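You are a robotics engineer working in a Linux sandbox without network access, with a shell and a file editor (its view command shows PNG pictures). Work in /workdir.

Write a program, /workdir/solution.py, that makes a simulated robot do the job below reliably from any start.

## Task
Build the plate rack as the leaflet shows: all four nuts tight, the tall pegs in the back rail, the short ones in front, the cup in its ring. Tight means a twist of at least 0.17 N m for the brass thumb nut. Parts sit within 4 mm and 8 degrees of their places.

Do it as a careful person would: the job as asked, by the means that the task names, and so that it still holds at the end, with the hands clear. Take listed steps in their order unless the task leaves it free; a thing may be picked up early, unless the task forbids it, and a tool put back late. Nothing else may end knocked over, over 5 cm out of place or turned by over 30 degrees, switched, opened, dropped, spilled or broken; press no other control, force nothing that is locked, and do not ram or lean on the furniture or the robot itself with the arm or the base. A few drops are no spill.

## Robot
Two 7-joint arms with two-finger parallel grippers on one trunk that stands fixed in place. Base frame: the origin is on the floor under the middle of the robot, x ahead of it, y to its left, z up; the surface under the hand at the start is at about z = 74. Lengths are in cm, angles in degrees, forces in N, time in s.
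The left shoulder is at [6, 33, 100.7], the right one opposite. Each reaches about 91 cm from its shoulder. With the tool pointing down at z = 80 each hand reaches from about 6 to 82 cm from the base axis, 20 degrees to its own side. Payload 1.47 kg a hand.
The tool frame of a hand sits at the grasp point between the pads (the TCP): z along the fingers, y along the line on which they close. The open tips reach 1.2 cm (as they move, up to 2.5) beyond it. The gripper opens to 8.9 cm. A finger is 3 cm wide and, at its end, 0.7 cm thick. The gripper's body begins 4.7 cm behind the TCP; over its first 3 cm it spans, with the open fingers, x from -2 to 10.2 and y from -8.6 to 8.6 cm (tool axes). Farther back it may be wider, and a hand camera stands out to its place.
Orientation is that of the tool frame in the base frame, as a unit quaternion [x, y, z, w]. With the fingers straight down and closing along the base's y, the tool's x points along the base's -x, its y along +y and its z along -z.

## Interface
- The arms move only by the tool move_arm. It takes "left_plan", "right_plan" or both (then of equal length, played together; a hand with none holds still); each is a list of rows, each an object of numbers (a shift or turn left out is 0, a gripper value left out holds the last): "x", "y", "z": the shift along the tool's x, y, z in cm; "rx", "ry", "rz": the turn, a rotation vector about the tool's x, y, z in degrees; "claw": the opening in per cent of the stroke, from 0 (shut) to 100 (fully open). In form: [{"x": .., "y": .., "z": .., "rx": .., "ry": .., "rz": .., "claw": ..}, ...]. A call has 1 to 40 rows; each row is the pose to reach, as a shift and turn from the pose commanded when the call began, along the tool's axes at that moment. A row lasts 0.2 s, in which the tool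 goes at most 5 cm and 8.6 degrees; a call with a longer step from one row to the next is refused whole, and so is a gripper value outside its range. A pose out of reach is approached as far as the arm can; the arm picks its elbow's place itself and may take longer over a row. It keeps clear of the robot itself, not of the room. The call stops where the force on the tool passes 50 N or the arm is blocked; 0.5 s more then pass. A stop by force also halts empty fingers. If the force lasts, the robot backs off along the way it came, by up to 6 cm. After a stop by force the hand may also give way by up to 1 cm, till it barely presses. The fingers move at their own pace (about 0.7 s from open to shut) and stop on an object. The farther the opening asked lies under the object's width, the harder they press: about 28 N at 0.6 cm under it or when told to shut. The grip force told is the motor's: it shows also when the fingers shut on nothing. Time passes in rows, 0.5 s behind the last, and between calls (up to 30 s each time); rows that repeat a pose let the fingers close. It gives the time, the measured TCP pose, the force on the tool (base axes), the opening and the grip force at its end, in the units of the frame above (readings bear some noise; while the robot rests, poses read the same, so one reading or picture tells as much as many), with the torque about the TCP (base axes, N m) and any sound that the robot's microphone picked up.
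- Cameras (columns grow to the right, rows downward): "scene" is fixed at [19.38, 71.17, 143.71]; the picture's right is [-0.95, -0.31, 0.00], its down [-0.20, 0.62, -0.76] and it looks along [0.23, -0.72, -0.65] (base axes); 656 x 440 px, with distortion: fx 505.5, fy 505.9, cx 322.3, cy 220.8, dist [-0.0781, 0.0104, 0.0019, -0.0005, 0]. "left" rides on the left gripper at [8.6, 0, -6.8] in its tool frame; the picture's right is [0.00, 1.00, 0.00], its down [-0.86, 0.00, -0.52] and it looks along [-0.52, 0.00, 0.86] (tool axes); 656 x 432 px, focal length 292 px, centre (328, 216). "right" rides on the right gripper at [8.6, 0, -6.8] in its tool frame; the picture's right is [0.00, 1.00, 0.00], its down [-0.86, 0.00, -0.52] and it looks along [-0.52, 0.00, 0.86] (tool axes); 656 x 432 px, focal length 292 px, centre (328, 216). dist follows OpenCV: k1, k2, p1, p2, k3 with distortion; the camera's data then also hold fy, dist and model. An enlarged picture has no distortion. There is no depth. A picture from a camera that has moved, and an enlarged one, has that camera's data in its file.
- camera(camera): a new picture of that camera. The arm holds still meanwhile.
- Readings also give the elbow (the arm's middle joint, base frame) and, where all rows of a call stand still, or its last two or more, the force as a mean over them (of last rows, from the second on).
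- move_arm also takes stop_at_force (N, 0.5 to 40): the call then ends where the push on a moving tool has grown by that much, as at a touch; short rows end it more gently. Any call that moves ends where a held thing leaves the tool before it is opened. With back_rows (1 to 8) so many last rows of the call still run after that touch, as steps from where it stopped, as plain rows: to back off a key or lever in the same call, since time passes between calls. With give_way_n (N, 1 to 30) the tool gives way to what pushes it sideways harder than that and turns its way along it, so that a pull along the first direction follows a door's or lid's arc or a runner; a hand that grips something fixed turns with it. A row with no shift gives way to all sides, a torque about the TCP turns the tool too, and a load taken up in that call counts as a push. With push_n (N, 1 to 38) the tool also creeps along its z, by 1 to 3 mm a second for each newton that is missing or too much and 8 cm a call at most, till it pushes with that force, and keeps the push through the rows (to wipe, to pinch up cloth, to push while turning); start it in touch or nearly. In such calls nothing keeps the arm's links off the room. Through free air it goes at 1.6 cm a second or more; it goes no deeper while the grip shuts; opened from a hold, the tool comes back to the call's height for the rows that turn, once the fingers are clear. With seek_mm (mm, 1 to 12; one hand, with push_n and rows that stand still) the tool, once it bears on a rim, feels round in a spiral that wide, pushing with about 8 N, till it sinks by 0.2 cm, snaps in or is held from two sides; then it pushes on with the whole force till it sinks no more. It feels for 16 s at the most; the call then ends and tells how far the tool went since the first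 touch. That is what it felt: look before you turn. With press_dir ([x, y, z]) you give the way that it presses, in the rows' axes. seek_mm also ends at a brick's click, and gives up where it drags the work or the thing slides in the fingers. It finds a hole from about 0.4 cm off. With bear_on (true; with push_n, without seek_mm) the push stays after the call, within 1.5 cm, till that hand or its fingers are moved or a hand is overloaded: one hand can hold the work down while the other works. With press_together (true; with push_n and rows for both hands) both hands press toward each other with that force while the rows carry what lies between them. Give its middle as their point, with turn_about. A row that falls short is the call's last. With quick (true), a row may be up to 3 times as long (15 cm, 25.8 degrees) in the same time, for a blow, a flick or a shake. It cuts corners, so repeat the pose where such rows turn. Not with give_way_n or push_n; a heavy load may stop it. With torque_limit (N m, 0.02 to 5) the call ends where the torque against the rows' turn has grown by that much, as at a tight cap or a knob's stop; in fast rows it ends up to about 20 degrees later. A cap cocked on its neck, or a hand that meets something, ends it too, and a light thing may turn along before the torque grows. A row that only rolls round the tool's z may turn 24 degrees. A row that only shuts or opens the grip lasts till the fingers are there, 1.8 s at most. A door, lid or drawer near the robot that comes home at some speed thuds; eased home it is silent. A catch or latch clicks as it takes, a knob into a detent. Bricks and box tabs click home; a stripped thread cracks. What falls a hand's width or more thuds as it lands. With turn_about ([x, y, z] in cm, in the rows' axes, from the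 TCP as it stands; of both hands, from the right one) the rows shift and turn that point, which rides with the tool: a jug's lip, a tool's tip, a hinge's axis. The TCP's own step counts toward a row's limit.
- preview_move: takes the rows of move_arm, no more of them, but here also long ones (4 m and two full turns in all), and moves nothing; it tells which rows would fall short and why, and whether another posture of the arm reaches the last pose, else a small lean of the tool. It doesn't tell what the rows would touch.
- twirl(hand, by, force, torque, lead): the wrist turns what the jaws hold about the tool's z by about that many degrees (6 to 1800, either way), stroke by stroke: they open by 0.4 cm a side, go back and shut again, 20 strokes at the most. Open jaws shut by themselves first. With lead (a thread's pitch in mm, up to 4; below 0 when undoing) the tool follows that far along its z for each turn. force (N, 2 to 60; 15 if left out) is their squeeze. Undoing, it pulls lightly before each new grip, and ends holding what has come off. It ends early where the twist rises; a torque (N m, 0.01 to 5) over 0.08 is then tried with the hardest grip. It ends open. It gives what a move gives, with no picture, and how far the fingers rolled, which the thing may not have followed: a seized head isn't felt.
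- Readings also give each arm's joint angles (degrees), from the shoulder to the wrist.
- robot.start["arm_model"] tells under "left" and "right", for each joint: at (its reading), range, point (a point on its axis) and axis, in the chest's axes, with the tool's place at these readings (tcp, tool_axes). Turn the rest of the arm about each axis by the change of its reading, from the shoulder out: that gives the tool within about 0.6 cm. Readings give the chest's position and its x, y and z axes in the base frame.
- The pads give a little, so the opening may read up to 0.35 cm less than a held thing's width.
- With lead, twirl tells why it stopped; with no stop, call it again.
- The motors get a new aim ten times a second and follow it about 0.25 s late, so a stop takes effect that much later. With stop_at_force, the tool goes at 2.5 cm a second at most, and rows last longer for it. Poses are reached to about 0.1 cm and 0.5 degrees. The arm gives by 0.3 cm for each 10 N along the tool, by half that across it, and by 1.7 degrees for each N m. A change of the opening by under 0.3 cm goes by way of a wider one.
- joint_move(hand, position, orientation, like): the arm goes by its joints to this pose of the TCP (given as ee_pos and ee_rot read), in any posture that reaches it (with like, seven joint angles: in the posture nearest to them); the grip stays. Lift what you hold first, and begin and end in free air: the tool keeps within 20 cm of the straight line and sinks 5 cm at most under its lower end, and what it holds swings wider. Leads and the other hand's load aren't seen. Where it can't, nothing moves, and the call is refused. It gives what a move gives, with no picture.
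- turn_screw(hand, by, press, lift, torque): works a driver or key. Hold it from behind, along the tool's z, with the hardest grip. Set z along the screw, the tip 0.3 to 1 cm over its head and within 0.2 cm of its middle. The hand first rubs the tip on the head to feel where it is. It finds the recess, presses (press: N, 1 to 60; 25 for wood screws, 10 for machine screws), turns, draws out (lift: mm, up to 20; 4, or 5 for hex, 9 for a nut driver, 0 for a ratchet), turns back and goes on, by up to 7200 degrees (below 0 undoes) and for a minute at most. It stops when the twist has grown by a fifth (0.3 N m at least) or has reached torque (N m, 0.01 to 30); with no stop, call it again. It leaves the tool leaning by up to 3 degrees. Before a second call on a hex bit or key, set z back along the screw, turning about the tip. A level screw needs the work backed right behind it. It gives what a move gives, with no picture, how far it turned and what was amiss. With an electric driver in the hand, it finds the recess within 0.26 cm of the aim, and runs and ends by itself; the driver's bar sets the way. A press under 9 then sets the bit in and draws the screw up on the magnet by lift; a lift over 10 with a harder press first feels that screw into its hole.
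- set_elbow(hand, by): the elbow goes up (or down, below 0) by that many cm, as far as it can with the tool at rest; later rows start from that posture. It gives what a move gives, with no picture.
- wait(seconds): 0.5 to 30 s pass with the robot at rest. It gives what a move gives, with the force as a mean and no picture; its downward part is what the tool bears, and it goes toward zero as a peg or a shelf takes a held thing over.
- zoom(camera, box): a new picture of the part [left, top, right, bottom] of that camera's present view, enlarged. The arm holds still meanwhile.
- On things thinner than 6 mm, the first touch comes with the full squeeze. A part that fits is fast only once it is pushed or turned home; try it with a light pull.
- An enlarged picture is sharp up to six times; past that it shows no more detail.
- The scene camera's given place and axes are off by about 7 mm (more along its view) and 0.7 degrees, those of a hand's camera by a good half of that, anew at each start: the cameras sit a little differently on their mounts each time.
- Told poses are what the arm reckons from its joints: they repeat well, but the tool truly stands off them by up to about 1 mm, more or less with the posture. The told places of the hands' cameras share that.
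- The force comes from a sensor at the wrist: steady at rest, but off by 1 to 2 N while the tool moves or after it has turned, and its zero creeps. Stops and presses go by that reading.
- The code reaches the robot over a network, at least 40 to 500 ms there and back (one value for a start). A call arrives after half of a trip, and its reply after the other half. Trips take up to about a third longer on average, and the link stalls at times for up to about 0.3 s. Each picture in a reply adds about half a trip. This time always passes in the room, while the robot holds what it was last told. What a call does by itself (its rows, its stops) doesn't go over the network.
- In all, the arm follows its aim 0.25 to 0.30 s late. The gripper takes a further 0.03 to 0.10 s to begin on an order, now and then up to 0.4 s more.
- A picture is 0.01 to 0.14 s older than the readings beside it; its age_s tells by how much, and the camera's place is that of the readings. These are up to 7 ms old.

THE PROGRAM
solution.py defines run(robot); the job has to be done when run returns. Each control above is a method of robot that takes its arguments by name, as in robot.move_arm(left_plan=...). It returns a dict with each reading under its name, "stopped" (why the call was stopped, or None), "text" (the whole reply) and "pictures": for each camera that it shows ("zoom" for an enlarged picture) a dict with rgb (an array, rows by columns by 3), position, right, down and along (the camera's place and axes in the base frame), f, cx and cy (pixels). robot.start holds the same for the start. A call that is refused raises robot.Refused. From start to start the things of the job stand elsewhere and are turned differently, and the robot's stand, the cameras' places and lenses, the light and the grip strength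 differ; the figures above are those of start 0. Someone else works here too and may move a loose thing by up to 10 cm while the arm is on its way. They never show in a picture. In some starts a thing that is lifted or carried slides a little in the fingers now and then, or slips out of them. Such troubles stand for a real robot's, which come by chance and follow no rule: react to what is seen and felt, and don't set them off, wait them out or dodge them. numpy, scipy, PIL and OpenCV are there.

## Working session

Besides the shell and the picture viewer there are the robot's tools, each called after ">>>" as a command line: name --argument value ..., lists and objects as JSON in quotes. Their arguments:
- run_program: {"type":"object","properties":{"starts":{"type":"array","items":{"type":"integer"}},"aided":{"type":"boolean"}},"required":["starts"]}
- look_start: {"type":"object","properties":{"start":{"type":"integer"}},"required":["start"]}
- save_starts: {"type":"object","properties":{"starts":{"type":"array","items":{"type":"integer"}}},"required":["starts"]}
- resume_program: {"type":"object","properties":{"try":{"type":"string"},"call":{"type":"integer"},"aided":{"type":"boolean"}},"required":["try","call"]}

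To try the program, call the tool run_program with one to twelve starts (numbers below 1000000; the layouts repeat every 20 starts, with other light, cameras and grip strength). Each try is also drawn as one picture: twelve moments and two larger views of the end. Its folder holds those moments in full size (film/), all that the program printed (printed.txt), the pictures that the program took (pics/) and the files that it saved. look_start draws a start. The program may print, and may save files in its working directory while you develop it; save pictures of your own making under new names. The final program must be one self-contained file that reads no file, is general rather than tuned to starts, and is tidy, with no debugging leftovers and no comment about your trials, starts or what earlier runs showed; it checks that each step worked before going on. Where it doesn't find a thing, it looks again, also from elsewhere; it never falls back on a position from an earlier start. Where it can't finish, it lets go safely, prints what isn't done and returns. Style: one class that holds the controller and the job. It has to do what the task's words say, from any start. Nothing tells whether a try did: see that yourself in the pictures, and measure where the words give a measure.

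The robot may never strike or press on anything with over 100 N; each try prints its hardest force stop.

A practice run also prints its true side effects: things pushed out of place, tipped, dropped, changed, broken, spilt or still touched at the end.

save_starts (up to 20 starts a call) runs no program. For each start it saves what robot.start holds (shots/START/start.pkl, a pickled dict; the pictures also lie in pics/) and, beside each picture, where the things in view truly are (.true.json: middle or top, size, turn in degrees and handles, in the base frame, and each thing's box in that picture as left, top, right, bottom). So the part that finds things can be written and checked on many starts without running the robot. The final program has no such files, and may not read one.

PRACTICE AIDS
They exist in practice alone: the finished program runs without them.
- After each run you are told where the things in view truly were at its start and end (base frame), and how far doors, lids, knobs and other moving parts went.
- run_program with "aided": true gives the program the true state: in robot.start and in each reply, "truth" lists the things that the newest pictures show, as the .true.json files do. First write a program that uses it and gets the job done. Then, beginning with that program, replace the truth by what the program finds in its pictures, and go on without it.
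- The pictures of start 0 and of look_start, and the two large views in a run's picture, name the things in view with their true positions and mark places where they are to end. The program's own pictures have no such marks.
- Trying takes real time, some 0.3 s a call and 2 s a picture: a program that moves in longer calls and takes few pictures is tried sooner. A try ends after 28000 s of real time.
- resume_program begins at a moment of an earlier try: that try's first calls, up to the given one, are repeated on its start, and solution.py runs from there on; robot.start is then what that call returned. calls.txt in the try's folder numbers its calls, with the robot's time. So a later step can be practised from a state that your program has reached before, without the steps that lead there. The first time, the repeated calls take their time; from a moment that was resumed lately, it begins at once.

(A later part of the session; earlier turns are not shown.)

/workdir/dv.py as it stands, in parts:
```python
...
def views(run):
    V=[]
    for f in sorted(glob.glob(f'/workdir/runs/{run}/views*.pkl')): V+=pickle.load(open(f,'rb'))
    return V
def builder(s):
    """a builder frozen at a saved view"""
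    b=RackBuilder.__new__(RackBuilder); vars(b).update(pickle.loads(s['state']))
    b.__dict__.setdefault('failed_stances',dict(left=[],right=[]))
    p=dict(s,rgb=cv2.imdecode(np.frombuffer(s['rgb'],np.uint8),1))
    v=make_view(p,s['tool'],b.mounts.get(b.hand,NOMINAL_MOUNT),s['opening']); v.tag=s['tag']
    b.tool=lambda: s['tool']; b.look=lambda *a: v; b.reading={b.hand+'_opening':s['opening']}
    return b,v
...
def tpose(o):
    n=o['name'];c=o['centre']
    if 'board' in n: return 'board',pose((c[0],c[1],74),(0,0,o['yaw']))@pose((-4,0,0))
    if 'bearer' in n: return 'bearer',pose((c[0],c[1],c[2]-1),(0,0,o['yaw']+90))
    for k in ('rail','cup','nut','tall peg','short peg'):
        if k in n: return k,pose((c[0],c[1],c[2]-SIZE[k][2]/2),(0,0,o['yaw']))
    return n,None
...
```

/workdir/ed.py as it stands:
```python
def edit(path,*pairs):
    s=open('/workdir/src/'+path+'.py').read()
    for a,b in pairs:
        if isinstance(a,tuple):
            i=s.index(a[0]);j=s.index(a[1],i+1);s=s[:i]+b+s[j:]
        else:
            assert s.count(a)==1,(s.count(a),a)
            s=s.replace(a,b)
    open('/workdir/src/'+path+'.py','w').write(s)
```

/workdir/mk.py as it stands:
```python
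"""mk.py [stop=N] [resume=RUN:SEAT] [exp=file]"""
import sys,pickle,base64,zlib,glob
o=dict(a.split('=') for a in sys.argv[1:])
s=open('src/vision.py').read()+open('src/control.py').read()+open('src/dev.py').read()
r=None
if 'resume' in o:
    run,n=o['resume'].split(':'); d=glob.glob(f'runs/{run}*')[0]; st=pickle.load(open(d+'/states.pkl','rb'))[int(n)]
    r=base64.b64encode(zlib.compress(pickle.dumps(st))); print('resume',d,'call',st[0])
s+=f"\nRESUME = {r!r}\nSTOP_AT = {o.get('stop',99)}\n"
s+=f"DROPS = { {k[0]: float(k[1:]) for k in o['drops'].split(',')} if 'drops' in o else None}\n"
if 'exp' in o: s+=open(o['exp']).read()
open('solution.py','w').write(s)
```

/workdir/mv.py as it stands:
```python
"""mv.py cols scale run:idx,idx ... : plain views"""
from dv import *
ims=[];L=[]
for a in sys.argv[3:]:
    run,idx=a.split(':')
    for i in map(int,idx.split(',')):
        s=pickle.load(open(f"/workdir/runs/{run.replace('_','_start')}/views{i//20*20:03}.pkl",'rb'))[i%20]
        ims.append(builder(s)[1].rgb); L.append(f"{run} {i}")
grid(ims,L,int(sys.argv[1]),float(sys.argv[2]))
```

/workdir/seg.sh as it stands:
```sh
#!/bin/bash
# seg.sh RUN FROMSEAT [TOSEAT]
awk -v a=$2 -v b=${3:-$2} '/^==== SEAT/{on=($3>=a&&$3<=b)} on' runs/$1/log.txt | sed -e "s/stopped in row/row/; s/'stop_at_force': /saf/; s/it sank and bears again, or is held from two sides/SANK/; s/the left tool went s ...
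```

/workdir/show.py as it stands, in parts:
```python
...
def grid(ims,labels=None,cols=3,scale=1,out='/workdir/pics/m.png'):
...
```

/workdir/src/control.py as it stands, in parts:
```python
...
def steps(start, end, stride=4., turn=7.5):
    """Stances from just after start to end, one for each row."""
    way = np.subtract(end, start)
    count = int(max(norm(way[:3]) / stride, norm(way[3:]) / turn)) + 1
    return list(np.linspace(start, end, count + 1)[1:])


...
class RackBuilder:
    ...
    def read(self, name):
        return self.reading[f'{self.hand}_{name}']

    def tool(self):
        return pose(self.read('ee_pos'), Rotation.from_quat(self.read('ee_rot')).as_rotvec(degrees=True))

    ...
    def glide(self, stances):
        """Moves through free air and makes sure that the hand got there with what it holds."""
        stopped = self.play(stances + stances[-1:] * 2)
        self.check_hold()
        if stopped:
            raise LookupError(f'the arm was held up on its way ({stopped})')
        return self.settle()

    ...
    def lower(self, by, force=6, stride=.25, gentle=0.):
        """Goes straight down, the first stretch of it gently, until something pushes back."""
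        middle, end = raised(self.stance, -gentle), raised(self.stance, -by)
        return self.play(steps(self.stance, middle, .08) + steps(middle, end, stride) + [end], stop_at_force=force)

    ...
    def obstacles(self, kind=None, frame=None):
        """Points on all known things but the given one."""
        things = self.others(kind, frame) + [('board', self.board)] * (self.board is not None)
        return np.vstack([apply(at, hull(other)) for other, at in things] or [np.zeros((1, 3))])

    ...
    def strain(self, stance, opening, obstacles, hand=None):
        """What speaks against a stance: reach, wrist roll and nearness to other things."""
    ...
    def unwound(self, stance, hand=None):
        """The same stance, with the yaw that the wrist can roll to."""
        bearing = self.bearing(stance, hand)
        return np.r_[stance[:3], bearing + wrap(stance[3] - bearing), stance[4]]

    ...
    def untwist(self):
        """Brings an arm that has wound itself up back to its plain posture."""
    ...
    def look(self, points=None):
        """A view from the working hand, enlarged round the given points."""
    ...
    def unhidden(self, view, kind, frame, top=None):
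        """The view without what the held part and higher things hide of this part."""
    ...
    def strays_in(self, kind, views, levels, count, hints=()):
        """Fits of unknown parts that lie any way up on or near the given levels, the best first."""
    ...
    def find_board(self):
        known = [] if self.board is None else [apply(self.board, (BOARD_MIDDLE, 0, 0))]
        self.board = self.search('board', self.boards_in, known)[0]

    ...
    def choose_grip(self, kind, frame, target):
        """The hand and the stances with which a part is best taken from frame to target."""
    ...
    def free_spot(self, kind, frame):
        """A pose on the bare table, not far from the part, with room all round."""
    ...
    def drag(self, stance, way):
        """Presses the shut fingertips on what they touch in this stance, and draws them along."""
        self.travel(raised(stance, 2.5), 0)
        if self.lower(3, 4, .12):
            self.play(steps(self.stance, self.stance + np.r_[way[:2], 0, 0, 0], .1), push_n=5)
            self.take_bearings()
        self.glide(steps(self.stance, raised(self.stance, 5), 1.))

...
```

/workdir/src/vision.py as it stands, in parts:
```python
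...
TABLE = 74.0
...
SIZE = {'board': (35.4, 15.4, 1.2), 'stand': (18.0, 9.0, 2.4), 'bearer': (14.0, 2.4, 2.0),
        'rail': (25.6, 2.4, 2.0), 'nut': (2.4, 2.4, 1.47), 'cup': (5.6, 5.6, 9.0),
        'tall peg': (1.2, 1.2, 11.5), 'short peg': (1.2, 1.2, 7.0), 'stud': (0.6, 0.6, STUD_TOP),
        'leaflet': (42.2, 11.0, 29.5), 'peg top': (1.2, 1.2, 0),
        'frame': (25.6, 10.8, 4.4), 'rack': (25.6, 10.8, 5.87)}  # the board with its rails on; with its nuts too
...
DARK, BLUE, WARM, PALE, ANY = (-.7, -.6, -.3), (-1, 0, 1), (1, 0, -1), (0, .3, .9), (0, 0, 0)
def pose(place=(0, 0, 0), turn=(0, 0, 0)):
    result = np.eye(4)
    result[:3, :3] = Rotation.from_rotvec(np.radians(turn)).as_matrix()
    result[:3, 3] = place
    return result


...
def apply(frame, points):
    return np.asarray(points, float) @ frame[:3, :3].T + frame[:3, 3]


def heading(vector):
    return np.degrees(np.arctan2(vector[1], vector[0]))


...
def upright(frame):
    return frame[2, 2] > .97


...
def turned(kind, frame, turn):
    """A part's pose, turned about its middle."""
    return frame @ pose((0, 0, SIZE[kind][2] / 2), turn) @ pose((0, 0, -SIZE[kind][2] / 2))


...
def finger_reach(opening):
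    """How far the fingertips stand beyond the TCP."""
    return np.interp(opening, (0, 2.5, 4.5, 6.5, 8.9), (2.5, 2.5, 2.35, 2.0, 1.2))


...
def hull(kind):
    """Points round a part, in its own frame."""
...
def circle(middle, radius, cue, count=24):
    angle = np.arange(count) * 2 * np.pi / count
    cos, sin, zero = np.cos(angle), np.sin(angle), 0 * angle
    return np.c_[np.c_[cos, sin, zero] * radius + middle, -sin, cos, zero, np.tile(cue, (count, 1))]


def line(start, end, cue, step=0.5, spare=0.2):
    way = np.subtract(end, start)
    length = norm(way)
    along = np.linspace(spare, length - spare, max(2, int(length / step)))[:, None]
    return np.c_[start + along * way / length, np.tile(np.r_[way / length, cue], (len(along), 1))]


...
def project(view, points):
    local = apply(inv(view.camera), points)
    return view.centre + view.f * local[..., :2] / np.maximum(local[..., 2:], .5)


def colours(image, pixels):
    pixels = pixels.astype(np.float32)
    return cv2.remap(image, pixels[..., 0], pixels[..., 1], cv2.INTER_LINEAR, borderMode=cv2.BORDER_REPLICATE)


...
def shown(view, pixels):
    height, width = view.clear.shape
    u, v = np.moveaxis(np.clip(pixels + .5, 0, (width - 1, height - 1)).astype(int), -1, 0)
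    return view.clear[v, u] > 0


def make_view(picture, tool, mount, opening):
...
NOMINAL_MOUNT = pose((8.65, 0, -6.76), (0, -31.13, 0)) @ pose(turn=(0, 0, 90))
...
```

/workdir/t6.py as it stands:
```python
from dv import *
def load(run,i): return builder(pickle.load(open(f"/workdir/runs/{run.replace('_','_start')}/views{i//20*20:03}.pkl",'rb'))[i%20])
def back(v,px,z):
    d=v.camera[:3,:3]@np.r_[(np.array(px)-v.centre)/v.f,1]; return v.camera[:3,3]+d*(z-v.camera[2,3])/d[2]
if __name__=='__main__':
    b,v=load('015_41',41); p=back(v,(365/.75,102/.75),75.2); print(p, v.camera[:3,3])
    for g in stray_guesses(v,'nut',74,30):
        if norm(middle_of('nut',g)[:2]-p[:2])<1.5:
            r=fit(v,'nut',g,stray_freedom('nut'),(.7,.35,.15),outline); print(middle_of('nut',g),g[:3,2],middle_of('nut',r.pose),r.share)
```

```bash
cd /workdir && python3 ev.py 018_82 018_83 018_96 018_89 018_90; W=150 ./seg.sh 018_start83 7 | grep -E 'strays 2|plan|TROUBLE|FAIL|draw'; W=150 ./seg.sh 018_start82 7 | grep -E 'strays 2|plan|TROUBLE|FAIL|draw'; grep -n -B3 -A2 -E 'passed|50 N|blocked' runs/018_start82/log.txt | cut -c1-260 | head -20
```

```text
018_start82 
  0: D s (z76.1 u1.0 0.9)
  1: D s (z75.0 u1.0 0.9)
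  3: miss s (z74.9 u1.0 0.96) D s (z78.5 u-0.0 0.85) slip s (z75.1 u-0.0 0.85) UP s (z75.2 u-0.0 0.84) UP s (z75.1 u-0.0 0.86) UP s (z74.9 u1.0 0.98)
  4: D s (z74.7 u1.0 1.)
  5: D s (z74.8 u1.0 0.99)
  6: D s (z76.3 u0.7 0.93) c36.5 miss s (z76.2 u0.7 0.94) c47.6 DRAW s (z76.5 u-0.0 0.98) c102 miss s (z76.5 u-0.0 1.) c106 DRAW s (z75.7 u1.0 0.86) moved s (z76.1 u-1.0 0.9) c37.6 miss s (z76.1 u-1.0 0.88) c26.8 DRAW s (z76.0 u-1.0 0.88) c39.8 miss s (z75.8 u1.0 0.88) DRAW s (z76.1 u-1.0 0.88) UP s (z75.2 u0.0 0.98)
  7: D s (z74.8 u1.0 0.99) slip s (z74.8 u-1.0 0.98) FAIL
018_start83 
  0: D s (z76.4 u-0.0 0.85) UP s (z75.0 u1.0 0.92)
  3: D s (z77.5 u1.0 0.96)
  5: D s (z79.8 u1.0 0.78)
  6: D s (z79.2 u1.0 0.85)
  7: D s (z74.8 u-1.0 0.87) FAIL
018_start96 
  1: D s (z75.0 u1.0 0.93)
  2: D s (z77.3 u-1.0 0.79) UP s (z75.0 u-1.0 0.96)
  3: D s (z74.9 u-1.0 0.95) UP s (z75.0 u-1.0 0.97) UP s (z75.0 u-1.0 0.96) UP s (z75.0 u-1.0 0.96) UP s (z75.0 u-1.0 0.98) UP s (z75.0 u-1.0 0.96) UP s (z75.0 u-1.0 0.97) UP s (z75.0 u-1.0 0.98) UP s (z75.0 u-1.0 0.96) UP s (z75.0 u-1.0 0.97) UP s (z75.0 u-1.0 0.98) UP FAIL
018_start89 
  2: D s (z77.6 u1.0 0.98)
  3: D heldup
  6: D s (z76.7 u-0.1 0.95) miss s (z76.8 u-0.0 0.79) DRAW s (z76.4 u-0.0 0.87) moved s (z76.8 u0.0 0.81) moved s (z76.8 u-0.0 0.8) moved s (z76.8 u-0.0 0.81) moved s x (z76.8 u0.0 0.77) moved s (z76.9 u0.0 0.79) moved s (z76.6 u-0.0 0.81) moved s (z76.3 u-0.0 0.9) moved s (z76.5 u-0.0 0.81) miss FAIL
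018_start90 
  0: D s (z76.1 u1.0 0.94)
  2: D s (z74.9 u1.0 0.96)
  5: D s (z75.9 u1.0 0.95) miss s (z76.0 u1.0 0.94) DRAW s (z75.9 u1.0 0.88) miss s (z76.2 u1.0 0.97) miss s (z76.0 u1.0 0.97) miss s (z76.0 u1.0 0.94) DRAW s (z76.0 u1.0 0.89) miss s (z76.0 u1.0 0.94) miss s (z75.8 u1.0 0.94) DRAW s (z75.9 u1.0 0.93) miss s (z75.9 u1.0 0.96) DRAW FAIL
plan nut left 2.75 [26.85 -19.18 76.68 0. 0.] [48.63 9.31 81.08 -90.68 0.] 0
TROUBLE the nut slipped out of the fingers
strays 2 [([35.44, -6.36, 74.82, -1. , 0.87, 1.])]
FAIL the hands cannot get at the nut
plan nut left 9.12 [60.85 49.68 77.13 -47.27 -24.] [58.22 52.12 76.4 -60. 65.69] 0
TROUBLE the nut slipped out of the fingers
strays 2 [([61.25, 48.25, 74.75, 1. , 0.99, 1.])]
plan nut left 2.67 [61.25 48.25 76.88 0.01 8.] [65.12 16.12 81.26 -86.66 4.98] 0
TROUBLE the nut slipped out of the fingers
strays 2 [([61.18, 51.24, 74.76, -1. , 0.98, 1.])]
FAIL the hands cannot get at the nut
216-#152 t311.9 l mv 5 [59.24 25.92 82.79] [-86.4 8. 0.] o3.27/0 J 4 1 44 -89 ez 126
217-#153 t314.2 l mv 8 {'stop_at_force': 7} [59.21 25.88 80.44] [-86.4 8. 0.] F [0. 0. 0.2] M [0.01 0. 0.] o3.27/0 J 4 1 41 -90 ez 125
218-#154 t315.5 l mv 2 [59.21 25.89 80.45] [-86.4 8. 0.] o2.01/28 J 4 1 41 -90 ez 125
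219:#155 t318.6 l mv 13 [42.73 22.02 79.05] [-89.8 7.9 0.3] o0.81/0 J 9 6 28 -89 ez 130 stopped in row 13: the force on the tool passed its limit at 50 N (the readings are from after the stop) MEAS
220-TROUBLE the rail slipped out of the fingers
221-#156 t322.5 l mv 16 [43.18 26. 95.73] [-96.7 15.1 0.] o0.81/0 J 5 -2 62 -102 ez 130
```

```bash
cd /workdir && ls shots | tr '\n' ' '; cat show.py lay.py | head -40; python3 mv.py 3 .5 018_99:0,2 018_76:2 2>/dev/null || python3 mv.py 3 .5 018_99:0,2 017_76:2
```

```text
0 1 10 11 12 13 14 15 16 17 18 19 2 3 4 5 6 7 8 9 import sys,pickle,numpy as np,cv2,glob
from PIL import Image, ImageDraw
def shots(run):
    f=glob.glob(f'/workdir/runs/{run}*/shots.pkl')[0]
    S=pickle.load(open(f,'rb'))
    for s in S:
        if isinstance(s['rgb'],bytes): s['rgb']=cv2.imdecode(np.frombuffer(s['rgb'],np.uint8),1)
    return S
def grid(ims,labels=None,cols=3,scale=1,out='/workdir/pics/m.png'):
    ims=[Image.fromarray(np.clip(i,0,255).astype(np.uint8)).convert('RGB') for i in ims]
    w=max(i.width for i in ims);h=max(i.height for i in ims)
    W=Image.new('RGB',(w*cols,h*((len(ims)+cols-1)//cols)))
    for k,i in enumerate(ims): W.paste(i,((k%cols)*w,(k//cols)*h))
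    if scale!=1: W=W.resize((int(W.width*scale),int(W.height*scale)),Image.LANCZOS)
    d=ImageDraw.Draw(W)
    if labels:
        for k,l in enumerate(labels): d.text(((k%cols)*w*scale+3,(k//cols)*h*scale+3),str(l),fill=(0,255,0))
    W.save(out)
if __name__=='__main__':
    S=shots(sys.argv[1]); cols=int(sys.argv[2]); sc=float(sys.argv[3])
    idx=[]
    for a in sys.argv[4:]:
        if a[0].isdigit():
            idx+=list(range(int(a.split('-')[0]),min(len(S),int(a.split('-')[-1])+1)))
        else: idx+=[i for i,s in enumerate(S) if s['tag'].startswith(a)]
    grid([S[i]['rgb'] for i in idx],[f"{i} {S[i]['tag']}" for i in idx],cols,sc)
import pickle,numpy as np,json,cv2
def truth(i):
    T={}
    for c in ('scene','left','right'):
        t=json.load(open(f'/workdir/shots/{i%20}/pics/000_{c}.true.json'))
        for o in (t if isinstance(t,list) else t['things']):
            p=o['centre']
            T[(o['name'],tuple(p))]=o
    return list(T.values())
if __name__=='__main__':
    print(open('/workdir/shots/0/pics/000_left.true.json').read()[:900])
```

>>> save_starts --starts '[99,900001,900002,900003,900004,900005,900006,900007,900008,900009,900010,900011,900012,900013,900014,900015,900016,900017,900018,900019]'

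```text
shots/99: start.pkl, pics/000_scene.true.json, pics/000_right.true.json, pics/000_left.true.json
shots/900001: start.pkl, pics/000_scene.true.json, pics/000_right.true.json, pics/000_left.true.json
shots/900002: start.pkl, pics/000_scene.true.json, pics/000_right.true.json, pics/000_left.true.json
shots/900003: start.pkl, pics/000_scene.true.json, pics/000_right.true.json, pics/000_left.true.json
shots/900004: start.pkl, pics/000_scene.true.json, pics/000_right.true.json, pics/000_left.true.json
shots/900005: start.pkl, pics/000_scene.true.json, pics/000_right.true.json, pics/000_left.true.json
shots/900006: start.pkl, pics/000_scene.true.json, pics/000_right.true.json, pics/000_left.true.json
shots/900007: start.pkl, pics/000_scene.true.json, pics/000_right.true.json, pics/000_left.true.json
shots/900008: start.pkl, pics/000_scene.true.json, pics/000_right.true.json, pics/000_left.true.json
shots/900009: start.pkl, pics/000_scene.true.json, pics/000_right.true.json, pics/000_left.true.json
shots/900010: start.pkl, pics/000_scene.true.json, pics/000_right.true.json, pics/000_left.true.json
shots/900011: start.pkl, pics/000_scene.true.json, pics/000_right.true.json, pics/000_left.true.json
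shots/900012: start.pkl, pics/000_scene.true.json, pics/000_right.true.json, pics/000_left.true.json
shots/900013: start.pkl, pics/000_scene.true.json, pics/000_right.true.json, pics/000_left.true.json
shots/900014: start.pkl, pics/000_scene.true.json, pics/000_right.true.json, pics/000_left.true.json
shots/900015: start.pkl, pics/000_scene.true.json, pics/000_right.true.json, pics/000_left.true.json
shots/900016: start.pkl, pics/000_scene.true.json, pics/000_right.true.json, pics/000_left.true.json
shots/900017: start.pkl, pics/000_scene.true.json, pics/000_right.true.json, pics/000_left.true.json
shots/900018: start.pkl, pics/000_scene.true.json, pics/000_right.true.json, pics/000_left.true.json
shots/900019: start.pkl, pics/000_scene.true.json, pics/000_right.true.json, pics/000_left.true.json
```

```bash
cd /workdir && cat > t16.py <<'E'
from dv import *
import json,os
ims=[];L=[]
for d in sorted(os.listdir('shots'),key=int):
    s=pickle.load(open(f'shots/{d}/start.pkl','rb')); out=[]
    for cam in ('left','right'):
        p=s['pictures'][cam]; T=pose(s[cam+'_ee_pos'],Rotation.from_quat(s[cam+'_ee_rot']).as_rotvec(degrees=True))
        v=make_view(p,T,NOMINAL_MOUNT,8.9)
        t=json.load(open(f'shots/{d}/pics/000_{cam}.true.json')); t=t if isinstance(t,list) else t['things']
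        for o in t:
            k,f=tpose(o)
            if k=='board':
                px=project(v,apply(f,hull('board'))); px=px[shown(v,px)]
                if len(px)>100: c=np.median(colours(v.rgb,px[None])[0],axis=0); out.append(f'{cam[0]} {c[0]:.0f} {c[1:]/c[0]}')
    print(d,*out)
    if int(d)>20: ims.append(s['pictures']['scene']['rgb']); L.append(d)
grid(ims,L,5,.4)
E
python3 t16.py
```

```text
0 l 91 [1.14 1.17] r 111 [1.1 1.1]
1 l 96 [1.18 1.23] r 95 [1.12 1.1 ]
2 l 105 [1.24 1.27] r 88 [1.16 1.17]
3 l 101 [1.2  1.27] r 102 [1.18 1.24]
4 l 86 [1.18 1.18] r 87 [1.23 1.24]
5 l 88 [1.2  1.28] r 88 [1.23 1.33]
6 l 110 [1.12 1.08] r 84 [1.18 1.2 ]
7 l 88 [1.15 1.16] r 85 [1.23 1.26]
8 l 85 [1.17 1.24] r 90 [1.21 1.31]
9 l 93 [1.24 1.4 ] r 87 [1.31 1.49]
10 l 103 [1.26 1.39] r 84 [1.26 1.42]
11 l 90 [1.12 1.12] r 93 [1.14 1.15]
12 l 87 [1.23 1.31] r 94 [1.23 1.3 ]
13 l 83 [1.26 1.47]
14 l 87 [1.19 1.23] r 81 [1.2  1.28]
15 l 74 [1.16 1.25] r 82 [1.24 1.33]
16 l 90 [1.2  1.25] r 104 [1.22 1.27]
17 l 75 [1.2  1.22] r 71 [1.2  1.23]
18 l 92 [1.2  1.29] r 104 [1.2  1.24]
19 l 105 [1.13 1.13] r 111 [1.19 1.23]
99 l 114 [0.95 0.91] r 86 [1.17 1.24]
900001 l 91 [1.17 1.23] r 95 [1.12 1.17]
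900002 l 116 [1.16 1.17] r 87 [1.23 1.29]
900003 l 133 [1.13 1.21] r 98 [1.25 1.39]
900004 l 97 [1.12 1.07] r 100 [1.15 1.14]
900005 l 94 [1.17 1.16] r 96 [1.18 1.22]
900006 l 106 [1.22 1.29] r 109 [1.14 1.17]
900007 l 90 [1.22 1.3 ] r 90 [1.19 1.27]
900008 l 80 [1.21 1.27] r 79 [1.2  1.27]
900009 l 89 [1.15 1.18] r 77 [1.2  1.27]
900010 l 83 [1.22 1.34] r 107 [1.19 1.31]
900011 l 97 [1.18 1.26] r 81 [1.31 1.42]
900012 l 108 [1.2  1.27] r 91 [1.24 1.32]
900013 l 97 [1.2  1.28] r 109 [1.19 1.23]
900014 l 98 [1.17 1.19] r 92 [1.18 1.19]
900015 l 80 [1.2  1.27]
900016 l 98 [1.2  1.29] r 112 [1.26 1.34]
900017 l 106 [1.15 1.2 ] r 96 [1.2  1.27]
900018 l 89 [1.19 1.32] r 94 [1.22 1.35]
900019 l 112 [1.16 1.23] r 88 [1.05 1.05]
```

```bash
cd /workdir && python3 -c "
from dv import *
ims=[];L=[]
for d in ('99','19','900019','9'):
    s=pickle.load(open(f'shots/{d}/start.pkl','rb'))
    for c in ('scene','left','right'): ims.append(s['pictures'][c]['rgb']);L.append(d+c)
grid(ims,L,6,.33)"
```

```text
(no output)
```

View /workdir/pics/m.png

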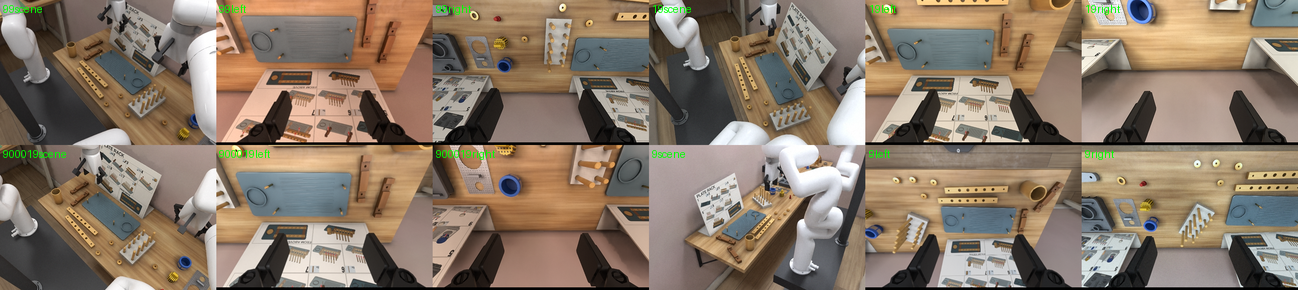

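```bash
cd /workdir && cat > t15.py <<'E'
from t6 import *
R=[]
for run in sorted(glob.glob('runs/01[678]*')):
    r=run[5:].replace('start','')
    try: S=pickle.load(open(run+'/views000.pkl','rb'))
    except: continue
    bc=None
    for i,s in enumerate(S[:16]):
        b,v=builder(s)
        if bc is None and b.board is not None:
            px=project(v,apply(b.board,hull('board'))); px=px[shown(v,px)]
            if len(px)>300: bc=np.median(colours(v.rgb,px[None])[0],axis=0)
        if i and b.stand is not None and prev.stand is None:
            spots=circle((0,0,2.4),1.5,ANY); c=np.median(colours(pv.rgb,project(pv,apply(b.stand,spots[:,:3]))[None])[0],axis=0)+1
            R.append(np.r_[bc[1:]/bc[0],c[1:]/c[0],(c/bc)[1:]/(c/bc)[0]])
        prev,pv=b,v
R=np.array(R);print(len(R),R.mean(0),R.std(0)/R.mean(0)*100,R.min(0),R.max(0))
E
OMP_NUM_THREADS=1 python3 t15.py; cat > t17.py <<'E'
from t6 import *
for run,p in (('018_83',(35.44,-6.36,74)),('018_82',(61.18,51.24,74))):
    V=views(run.replace('_','_start')); b,v=builder(V[-1]); f=turned('nut',pose(p),(0,180,0)); kind='nut'
    spot=b.free_spot(kind,f); print(spot[:3,3],b.extent.ravel()); _,width,height=SIZE[kind]
    for yaw in range(0,360,45):
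        bed = turned(kind, spot @ pose((0, 0, (width - height) / 2), (0, 0, yaw)), (90, 0, 0))
        a,c=b.choose_grip(kind,f,bed),b.choose_grip(kind,bed,spot); print(yaw,a.cost,c.cost, *[(getattr(x,'hand',''),getattr(x,'pick',''),getattr(x,'place','')) for x in (a,c)])
E
python3 t17.py 2>&1 | cut -c1-330
```

```text
30 [1.13 1.15 0.96 0.89 0.86 0.78] [3.43 6.81 3.39 6.63 1.74 2.38] [1.03 0.98 0.87 0.76 0.82 0.74] [1.22 1.37 1.05 1.07 0.89 0.81]
[30.47 -6.88 74.  ] [ 24.47 -20.38  57.56  53.61]
0 836.1094056960027 349.4901621457179 ('right', array([ 35.02,  -5.94,  76.86, 135.  ,  -8.  ]), array([28.53, -6.88, 76.44, -0.  , 68.  ])) ('left', array([ 31.47,  -6.88,  77.07,  -0.  , -24.  ]), array([ 30.47,  -5.01,  76.39, -90.  ,  66.  ]))
45 269.7021567747349 8.529874311254497 ('left', array([  34.84,   -6.36,   76.86, -180.  ,   -8.  ]), array([29.1 , -8.25, 76.44, 45.  , 68.  ])) ('left', array([ 31.18,  -6.17,  77.07,  45.  , -24.  ]), array([ 30.47,  -5.01,  76.39, -90.  ,  66.  ]))
90 15.085018085713111 7.34153846153846 ('right', array([ 35.02,  -5.94,  76.86, 135.  ,  -8.  ]), array([30.47, -8.82, 76.44, 90.  , 68.  ])) ('left', array([ 30.47,  -5.1 ,  76.56, -90.  ,  64.  ]), array([ 30.47,  -8.24,  76.9 , -90.  , -26.  ]))
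135 1241.8591999873015 10.30168571154778 ('right', array([ 35.02,  -5.94,  76.86, 135.  ,  -8.  ]), array([ 31.84,  -8.25,  76.44, 135.  ,  68.  ])) ('right', array([ 29.76,  -6.17,  77.07, 135.  , -24.  ]), array([30.47, -8.75, 76.39, 90.  , 66.  ]))
180 4724.142973053902 23.096811664054496 ('left', array([  34.84,   -6.36,   76.86, -180.  ,   -8.  ]), array([  32.41,   -6.88,   76.44, -180.  ,   68.  ])) ('left', array([  29.47,   -6.88,   77.07, -180.  ,  -24.  ]), array([ 30.47,  -5.01,  76.39, -90.  ,  66.  ]))
225 658.6799149052842 7.839686675539472 ('left', array([  34.84,   -6.36,   76.86, -180.  ,   -8.  ]), array([  31.84,   -5.51,   76.44, -135.  ,   68.  ])) ('left', array([  29.76,   -7.59,   77.07, -135.  ,  -24.  ]), array([ 30.47,  -5.01,  76.39, -90.  ,  66.  ]))
270 15.141912457092523 7.614686675539476 ('left', array([  34.84,   -6.36,   76.86, -180.  ,   -8.  ]), array([ 30.47,  -4.94,  76.44, -90.  ,  68.  ])) ('left', array([ 30.47,  -7.88,  77.07, -90.  , -24.  ]), array([ 30.47,  -5.01,  76.39, -90.  ,  66.  ]))
315 268.6568295401569 156.87230128056473 ('left', array([  34.84,   -6.36,   76.86, -180.  ,   -8.  ]), array([ 29.1 ,  -5.51,  76.44, -45.  ,  68.  ])) ('left', array([ 31.18,  -7.59,  77.07, -45.  , -24.  ]), array([ 30.47,  -5.01,  76.39, -90.  ,  66.  ]))
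[60.66 50.5  74.  ] [ 36.66 -14.    72.12  61.7 ]
0 3886.9040288945175 1398.0578528632723 ('left', array([61.18, 51.84, 76.86, 90.  , -8.  ]), array([58.72, 50.5 , 76.44,  0.  , 68.  ])) ('left', array([ 61.66,  50.5 ,  77.07,  -0.  , -24.  ]), array([ 59.72,  52.12,  76.39, -60.  ,  66.  ]))
45 1139.8429164703737 10.126205808735628 ('left', array([61.18, 51.84, 76.86, 90.  , -8.  ]), array([59.28, 49.13, 76.44, 45.  , 68.  ])) ('left', array([ 61.36,  51.21,  77.07,  45.  , -24.  ]), array([ 59.72,  52.12,  76.39, -60.  ,  66.  ]))
90 2349.9485718609462 8.879844446990393 ('left', array([61.18, 51.84, 76.86, 90.  , -8.  ]), array([60.66, 48.56, 76.44, 90.  , 68.  ])) ('left', array([ 60.66,  51.5 ,  77.07,  90.  , -24.  ]), array([ 59.72,  52.12,  76.39, -60.  ,  66.  ]))
135 39358.94421121602 8.147065033941253 ('left', array([ 61.02,  51.82,  76.86, 105.  ,  -8.  ]), array([ 62.03,  49.13,  76.44, 135.  ,  68.  ])) ('left', array([ 59.4 ,  51.76,  76.56, -45.  ,  64.  ]), array([ 60.66,  51.86,  76.9 ,  90.  , -26.  ]))
180 94220.75952377975 124.04776089012299 ('left', array([ 61.02,  51.82,  76.86, 105.  ,  -8.  ]), array([ 62.6 ,  50.5 ,  76.44, 180.  ,  68.  ])) ('left', array([59.56, 50.5 , 77.03, -0.  , 32.  ]), array([ 60.18,  52.27,  80.1 , 105.  , -58.  ]))
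225 22650.96771886393 48.46174271130778 ('left', array([61.18, 51.84, 76.86, 90.  , -8.  ]), array([  62.03,   51.87,   76.44, -135.  ,   68.  ])) ('left', array([  59.95,   49.79,   77.07, -135.  ,  -24.  ]), array([ 59.72,  52.12,  76.39, -60.  ,  66.  ]))
270 286.0450069078999 52.71596750343368 ('left', array([61.18, 51.84, 76.86, 90.  , -8.  ]), array([ 60.66,  52.44,  76.44, -90.  ,  68.  ])) ('left', array([ 60.66,  49.5 ,  77.07, -90.  , -24.  ]), array([ 59.72,  52.12,  76.39, -60.  ,  66.  ]))
315 13.137785473272551 9.86096277030122 ('left', array([61.18, 51.84, 76.86, 90.  , -8.  ]), array([ 59.28,  51.87,  76.44, -45.  ,  68.  ])) ('left', array([ 61.36,  49.79,  77.07, -45.  , -24.  ]), array([ 59.72,  52.12,  76.39, -60.  ,  66.  ]))
```

```bash
cd /workdir && cat src/vision.py src/control.py | diff - solution.py | head -20; cat > t17.py <<'E'
from t6 import *
for run,p in (('018_83',(35.44,-6.36,74)),('018_82',(61.18,51.24,74))):
    V=views(run.replace('_','_start')); b,v=builder(V[-1]); _,v0=builder(V[-2]); kind='nut'
    f=b.strays_in(kind,[v0,v],np.arange(0, 5.1, .625), 3, [turned('nut',pose(p),(0,180,0))])[0].pose; print(f)
    spot=b.free_spot(kind,f); print(spot[:3,3],b.extent.ravel()); _,width,height=SIZE[kind]
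    for yaw in (90,270,315):
        bed = turned(kind, spot @ pose((0, 0, (width - height) / 2), (0, 0, yaw)), (90, 0, 0))
        a,c=b.choose_grip(kind,f,bed),b.choose_grip(kind,bed,spot); print(yaw,a.cost,c.cost)
E
python3 t17.py 2>&1 | cut -c1-330
```

```text
1604a1605,1691
> 
> 
> import sys, pickle, base64, traceback, zlib
> np.set_printoptions(linewidth=250, suppress=True, precision=2)
> LOG, VIEWS, STATES, FITS = [], [], {}, []
> def log(*a):
>     LOG.append(' '.join(' '.join(f'{x:.3g}' if isinstance(x, float) else str(x) for x in a).replace('array', '').replace('[ ', '[').split()).replace(' ]', ']').replace('[ ', '['))
> class Spy:
>     def __init__(s, r): s.r = r; s.start = r.start; s.Refused = r.Refused; s.n = 0; s.drop = None; s.planned = set(); s.rng = np.random.default_rng()
>     def __getattr__(s, name):
>         def f(**k):
>             h = s.b.hand
>             if name == 'move_arm' and s.b.held and s.drop and len(k[h + '_plan']) > 4:
>                 s.drop[0] -= 1
>             if name == 'move_arm' and s.b.held and s.drop and s.drop[0] < 0:
>                 rows = k[h + '_plan']; i = int(s.drop[1] * (len(rows) - 2)); s.drop = None
>                 rows = [dict(r) for r in (rows + rows[-1:] * 3)[:i + 4]]; rows[i]['claw'] = (SIZE[s.b.held.kind][1] + 1.) / .089
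>                 s.r.move_arm(**{h + '_plan': rows}); s.n += 1; log('DROP', s.b.held.kind, i, len(k[h + '_plan']))
>                 r = s.r.move_arm(**{h + '_plan': [dict(claw=0 if s.b.held.kind != 'cup' else 80)]})
strays 2 [array([35.44, -6.36, 74.82, -1.  ,  0.86,  1.  ])]
[[-1.    0.    0.03 35.42]
 [-0.    1.   -0.02 -6.34]
 [-0.03 -0.02 -1.   75.56]
 [ 0.    0.    0.    1.  ]]
[30.47 -6.88 74.  ] [ 24.47 -20.38  57.56  53.61]
90 inf 7.34153846153846
270 inf 7.614686675539476
315 inf 156.87230128056473
strays 2 [array([61.18, 51.24, 74.76, -1.  ,  0.98,  1.  ])]
[[-1.    0.    0.   61.17]
 [-0.    1.   -0.03 51.26]
 [-0.   -0.03 -1.   75.5 ]
 [ 0.    0.    0.    1.  ]]
[60.66 52.   74.  ] [ 36.66 -14.    72.12  61.7 ]
90 31972.09106917835 8.942231125911476
270 143500.8062952845 69.8631471457573
315 83999.65905889525 10.053414442491322
```

```bash
cd /workdir && for r in 96 82 83 107; do echo $r; grep -B5 -E "'push_n': 5" runs/018_start$r/log.txt | grep -E "'stop_at_force': 4|push_n|o3\.[23]" | cut -c1-150 | head -12; done
```

```text
96
#108 t237.6 l mv 2 [59.34 42.59 76.64] [29.9 -5.3 0.1] o3.24/0 J 19 -34 51 0 ez 121
#109 t239.9 l mv 8 [59.31 42.62 81.59] [29.9 -5.1 0.2] o3.24/0 J 21 -37 56 2 ez 123
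#112 t249.7 l mv 28 {'stop_at_force': 4} [58.78 43.37 78.38] [30. 0.1 -0.1] F [-0.7 0.4 0.] M [-0.09 -0.08 0.] o0.0/22 J 22 -35 44 1 ez 123 stopped in
#113 t258.4 l mv 40 {'push_n': 5} [56.85 46.72 76.4] [30. 0.2 0.1] F [1.3 -1.6 3.5] M [-0.08 0.01 0.03] o0.0/22 J 17 -34 40 -5 ez 123
#114 t259.4 l mv 1 {'push_n': 5} [56.84 46.72 76.39] [29.9 0.2 0.2] F [0.8 -2.6 5.7] M [-0.15 0.02 0.04] o0.0/22 J 17 -34 40 -5 ez 123
#164 t381.2 l mv 2 [42.68 23.05 76.8] [-89.9 0.2 0.] o3.24/0 J 39 -22 26 -80 ez 129
#165 t383.6 l mv 8 [42.65 23.06 81.85] [-89.9 0.2 0.] o3.24/0 J 38 -24 35 -74 ez 130
#168 t392.2 l mv 28 {'stop_at_force': 4} [41.78 23. 78.37] [-89.9 -0. -0.] F [0.3 -0.1 0.6] M [0. 0.03 0.] o0.0/22 J 38 -22 28 -76 ez 130 stopped in r
#169 t401.0 l mv 40 {'push_n': 5} [38.13 22.96 76.39] [-89.9 0.1 -0.6] F [3.4 0.7 5.6] M [0.09 0. -0.04] o0.0/22 J 39 -21 22 -73 ez 130
#170 t401.9 l mv 1 {'push_n': 5} [37.87 22.97 76.41] [-90. 0.1 -0.2] F [1.9 0.5 4.2] M [0.08 -0.04 -0.04] o0.0/22 J 39 -21 22 -73 ez 130
#187 t442.4 l mv 2 [42.74 23.03 76.83] [-89.7 -0.2 -0.] o3.24/0 J 36 -20 26 -78 ez 129
#188 t444.7 l mv 8 [42.64 23.06 81.81] [-89.7 -0.2 -0.] o3.24/0 J 36 -21 35 -73 ez 130
82
#171 t358.1 l mv 2 [42.75 22.03 77.15] [-90. 8.1 -0.2] o3.33/0 J 8 7 24 -91 ez 129
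#172 t360.4 l mv 8 [42.69 22.04 82.16] [-89.9 8.1 -0.2] o3.33/0 J 8 6 34 -88 ez 130
#175 t369.9 l mv 28 {'stop_at_force': 4} [42.05 22.05 78.81] [-89.8 0.2 0.] F [-0.1 0. 0.1] M [-0.01 -0.01 0.] o0.0/20 J 7 10 29 -72 ez 130 stopped in
#176 t378.6 l mv 40 {'push_n': 5} [38.29 21.98 76.43] [-90. 0.2 -0.5] F [2.5 -0.4 5.5] M [0.06 -0.07 -0.03] o0.0/20 J 8 10 22 -70 ez 130
#177 t379.5 l mv 1 {'push_n': 5} [38.19 22. 76.42] [-90. 0.2 -0.5] F [2.9 -0.4 4.7] M [0.07 -0.06 -0.05] o0.0/20 J 8 11 22 -70 ez 130
#194 t419.0 l mv 2 [42.7 22.09 77.21] [-90.1 7.8 -0.] o3.33/0 J 11 4 24 -91 ez 129
#195 t421.3 l mv 8 [42.62 22.05 82.2] [-90.1 7.8 -0.] o3.33/0 J 10 4 34 -88 ez 130
#198 t430.9 l mv 28 {'stop_at_force': 4} [42. 22.02 78.84] [-90.2 0.1 0.1] F [0. -0.1 0.4] M [0.03 0.01 0.] o0.0/21 J 10 7 29 -73 ez 130 stopped in ro
#199 t439.5 l mv 40 {'push_n': 5} [38.11 22. 76.43] [-90.2 0.1 -0.2] F [2.1 0.5 4.6] M [0.07 -0.03 -0.03] o0.0/20 J 11 8 22 -71 ez 130
#200 t440.4 l mv 1 {'push_n': 5} [38.11 22. 76.43] [-90.2 0.1 -0.2] F [2.4 1.3 6.3] M [0.09 -0.01 -0.03] o0.0/20 J 11 8 22 -71 ez 130
#217 t482.0 l mv 2 [42.68 21.98 77.12] [-90.1 8.2 0.1] o3.33/0 J 13 2 24 -92 ez 129
#218 t484.3 l mv 8 [42.68 22.04 82.13] [-90.1 8.2 0.1] o3.33/0 J 12 2 34 -88 ez 130
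83
#52 t111.8 l mv 2 [39.54 41.19 77.11] [0.2 -0.1 0.1] o3.32/0 J -14 0 24 -14 ez 130
#53 t113.9 l mv 8 [39.54 41.16 82.12] [0.2 -0.1 0.1] o3.32/0 J -14 0 35 -14 ez 130
#56 t122.0 l mv 28 {'stop_at_force': 4} [39.54 41.97 78.82] [-0.1 -0.1 0.1] F [-0.3 -0.3 1.1] M [0.03 -0.01 0.] o0.0/22 J -14 -1 28 -15 ez 130 stopped
#57 t130.6 l mv 40 {'push_n': 5} [39.61 45.85 76.42] [-0.1 0. 0.1] F [0.5 -2.8 4.8] M [-0.03 0.09 0.] o0.0/22 J -17 -4 24 -22 ez 130
#58 t131.3 l mv 1 {'push_n': 5} [39.62 45.99 76.42] [-0.1 0. 0.2] F [-0.2 -3. 5.2] M [-0.03 0.04 -0.01] o0.0/21 J -17 -4 24 -22 ez 129
107
#56 t137.1 l mv 2 [42.73 34.4 77.19] [-30.1 8. -0.1] o3.33/0 J 0 -2 16 -47 ez 130
#57 t139.5 l mv 8 [42.76 34.47 82.2] [-30.1 8. -0.1] o3.33/0 J -1 -2 26 -41 ez 130
#60 t149.3 l mv 28 {'stop_at_force': 4} [43.13 35.16 78.83] [-30. -0.1 0.3] F [0.2 0. 0.3] M [0.02 0.02 0.] o0.0/22 J -3 0 29 -34 ez 130 stopped in ro
#61 t158.1 l mv 40 {'push_n': 5} [45.18 38.52 76.42] [-29.9 0.1 0.3] F [-1.8 -2.5 4.4] M [-0.02 0.04 0.02] o0.0/21 J -6 -2 26 -39 ez 129
#62 t159.2 l mv 1 {'push_n': 5} [45.23 38.58 76.43] [-29.9 0.1 0.3] F [-1.5 -2.9 4.6] M [0.02 0.05 0.03] o0.0/22 J -6 -2 26 -39 ez 129
```

```bash
cd /workdir && cat > t15.py <<'E'
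from t6 import *
for run in ('018_start99','016_start60','016_start61','016_start62','016_start65','016_start67'):
    out={'left':[],'right':[]}
    for i,s in enumerate(views(run)):
        b,v=builder(s)
        if b.board is not None and s['f']<300:
            px=project(v,apply(b.board,hull('board'))); px=px[shown(b.unhidden(v,'board',b.board),px)]
            if len(px)>300: bc=np.median(colours(v.rgb,px[None])[0],axis=0); out[b.hand].append(round(float(bc[2]/bc[0])*100))
    print(run,out['left'][:24],out['right'][:8])
E
OMP_NUM_THREADS=1 python3 t15.py
```

```text
018_start99 [87, 86, 87, 85, 93, 85, 90, 94, 94, 83, 87, 92, 83, 87, 88, 88] []
016_start60 [98, 96, 97, 103, 106, 96, 96, 103, 103, 97, 97, 94, 95, 95, 90, 97, 97, 96, 98, 105, 94, 96, 92] [105, 109, 105, 113, 110, 106]
016_start61 [115, 117, 117, 105, 112, 124, 111, 129, 124, 130, 117, 117, 108, 112, 128, 115, 117, 118, 106, 116, 116, 89, 93, 92] []
016_start62 [116, 114, 114, 120, 130, 120, 125, 128, 117, 117, 114, 127, 117, 112, 112, 118, 114, 116, 119, 124, 110, 110, 106, 105] []
016_start65 [120, 116, 116, 123, 133, 127, 121, 120, 121, 130, 120, 113, 111, 117, 120, 117, 122, 128, 111, 115] []
016_start67 [123, 117, 117, 124, 130, 121, 121, 113, 116, 128, 115, 129, 130, 132, 125, 112, 119, 121, 115, 118, 117, 124, 128, 119] [92, 103, 99, 108, 112, 108]
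```

```bash
cd /workdir && cp -r src src_018 && python3 - <<'E'
from ed import edit
edit('vision',
("DARK, BLUE, WARM, PALE, ANY = (-.7, -.6, -.3), (-1, 0, 1), (1, 0, -1), (0, .3, .9), (0, 0, 0)\n",
 "DARK, BLUE, WARM, PALE, ANY = (-.7, -.6, -.3), (-1, 0, 1), (1, 0, -1), (0, .3, .9), (0, 0, 0)\nBOARD_COLOUR = (1, 1.13, 1.15)\n"),
(("    radius, least, most = {'nut'","    spots = line((-15"),
"""    radius, least, most = {'nut': (.75, (.72, .2), (1.1, 1.1)), 'cup': (2.6, (.6, .2), (1, .8)),
                           'leaflet': (0, (.82, .68), (1.2, 1.3))}.get(kind, (1, 0, 9))
"""))
edit('control',
("        self.mounts = {}\n","        self.mounts, self.gains = {}, {}\n"),
("        return make_view(picture, self.tool(), mount, self.read('opening'))\n",
"""        rgb = np.minimum(picture['rgb'] * self.gains.get(self.hand, 1), 255)
        return make_view({**picture, 'rgb': rgb}, self.tool(), mount, self.read('opening'))

    def balance_colours(self):
        \"\"\"Takes the working camera's colour cast from the bare board, which has to be in view.\"\"\"
        self.gains[self.hand] = 1
        view = self.look()
        pixels = project(view, apply(self.board, hull('board')))
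        gain = BOARD_COLOUR / np.median(colours(view.rgb, pixels[None])[0, shown(view, pixels)], axis=0)
        self.gains[self.hand] = gain / gain.min()
"""),
("        self.find_board()\n        for calibrated in","        self.find_board()\n        self.balance_colours()\n        for calibrated in"),
("(1 if upright(target) else 15)","(1 if upright(target) else 20)"),
("        self.glide(steps(self.stance, over, 1.5, 4.) + steps(over, goal, 1.))\n",
"""        if not self.glide(steps(self.stance, over, 1.5, 4.) + steps(over, goal, 1.)):
            self.failed_stances[self.hand].append(goal)
            self.untwist()
            raise LookupError('the arm did not get to where it was sent')
"""),
("            except LookupError as trouble:\n                if type(trouble) is not LookupError: raise  #D",
 "            except (LookupError, self.robot.Refused) as trouble:\n                if type(trouble) in (KeyError, IndexError): raise  #D"),
("self.held.place_yaw)), 1.5))\n        self.lower(3.5, 4, .12)","self.held.place_yaw)), 3))\n        self.lower(5, 4, .14)"),
(("        edge, height = middle + way","    def draw_clear"),
"""        height, obstacles, shift = sum(SIZE['rail'][1:]) - width, self.obstacles(), np.r_[3.7 * way[:2], 0, 0, 0]
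        stances = [self.unwound(np.r_[(middle + way * (width / 2 + beyond))[:2], TABLE + height + finger_reach(0),
                                      heading(way) + turn, 0]) for turn, beyond in ((90, .2), (-90, .2), (0, .9), (180, .9))]
        self.drag(min(stances, key=lambda one: self.strain(one, 0, obstacles) + self.strain(one + shift, 0, obstacles)), shift)

"""))
E
grep -n "right_colour" src/*.py | head; grep -h -A1 -E '^bring' runs/016*/log.txt | grep ^bring | awk '{gsub(/[\[\]]/,""); e=sqrt($2*$2+$3*$3+$4*$4); if(e>.3) print}' | head
```

```text
src/vision.py:470:def right_colour(view, kind, frame):
src/vision.py:500:        if apart and convincing(kind, one) and right_colour(view, kind, one.pose):
```

```bash
cd /workdir && sed -i "s/    b.__dict__.setdefault('failed_stances',dict(left=\[\],right=\[\]))/&; b.__dict__.setdefault('gains',{})/; s/    v=make_view(p,s\['tool'\]/    p['rgb']=np.minimum(p['rgb']*b.gains.get(b.hand,1),255)\n&/" dv.py && sed -n 12,20p dv.py && python3 mk.py && python3 -c "import ast;ast.parse(open('solution.py').read())"
```

```text
    """a builder frozen at a saved view"""
    b=RackBuilder.__new__(RackBuilder); vars(b).update(pickle.loads(s['state']))
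    b.__dict__.setdefault('failed_stances',dict(left=[],right=[])); b.__dict__.setdefault('gains',{})
    p=dict(s,rgb=cv2.imdecode(np.frombuffer(s['rgb'],np.uint8),1))
    p['rgb']=np.minimum(p['rgb']*b.gains.get(b.hand,1),255)
    v=make_view(p,s['tool'],b.mounts.get(b.hand,NOMINAL_MOUNT),s['opening']); v.tag=s['tag']
    b.tool=lambda: s['tool']; b.look=lambda *a: v; b.reading={b.hand+'_opening':s['opening']}
    return b,v
def draw(v,fits=(),k=2,mask=True):
```

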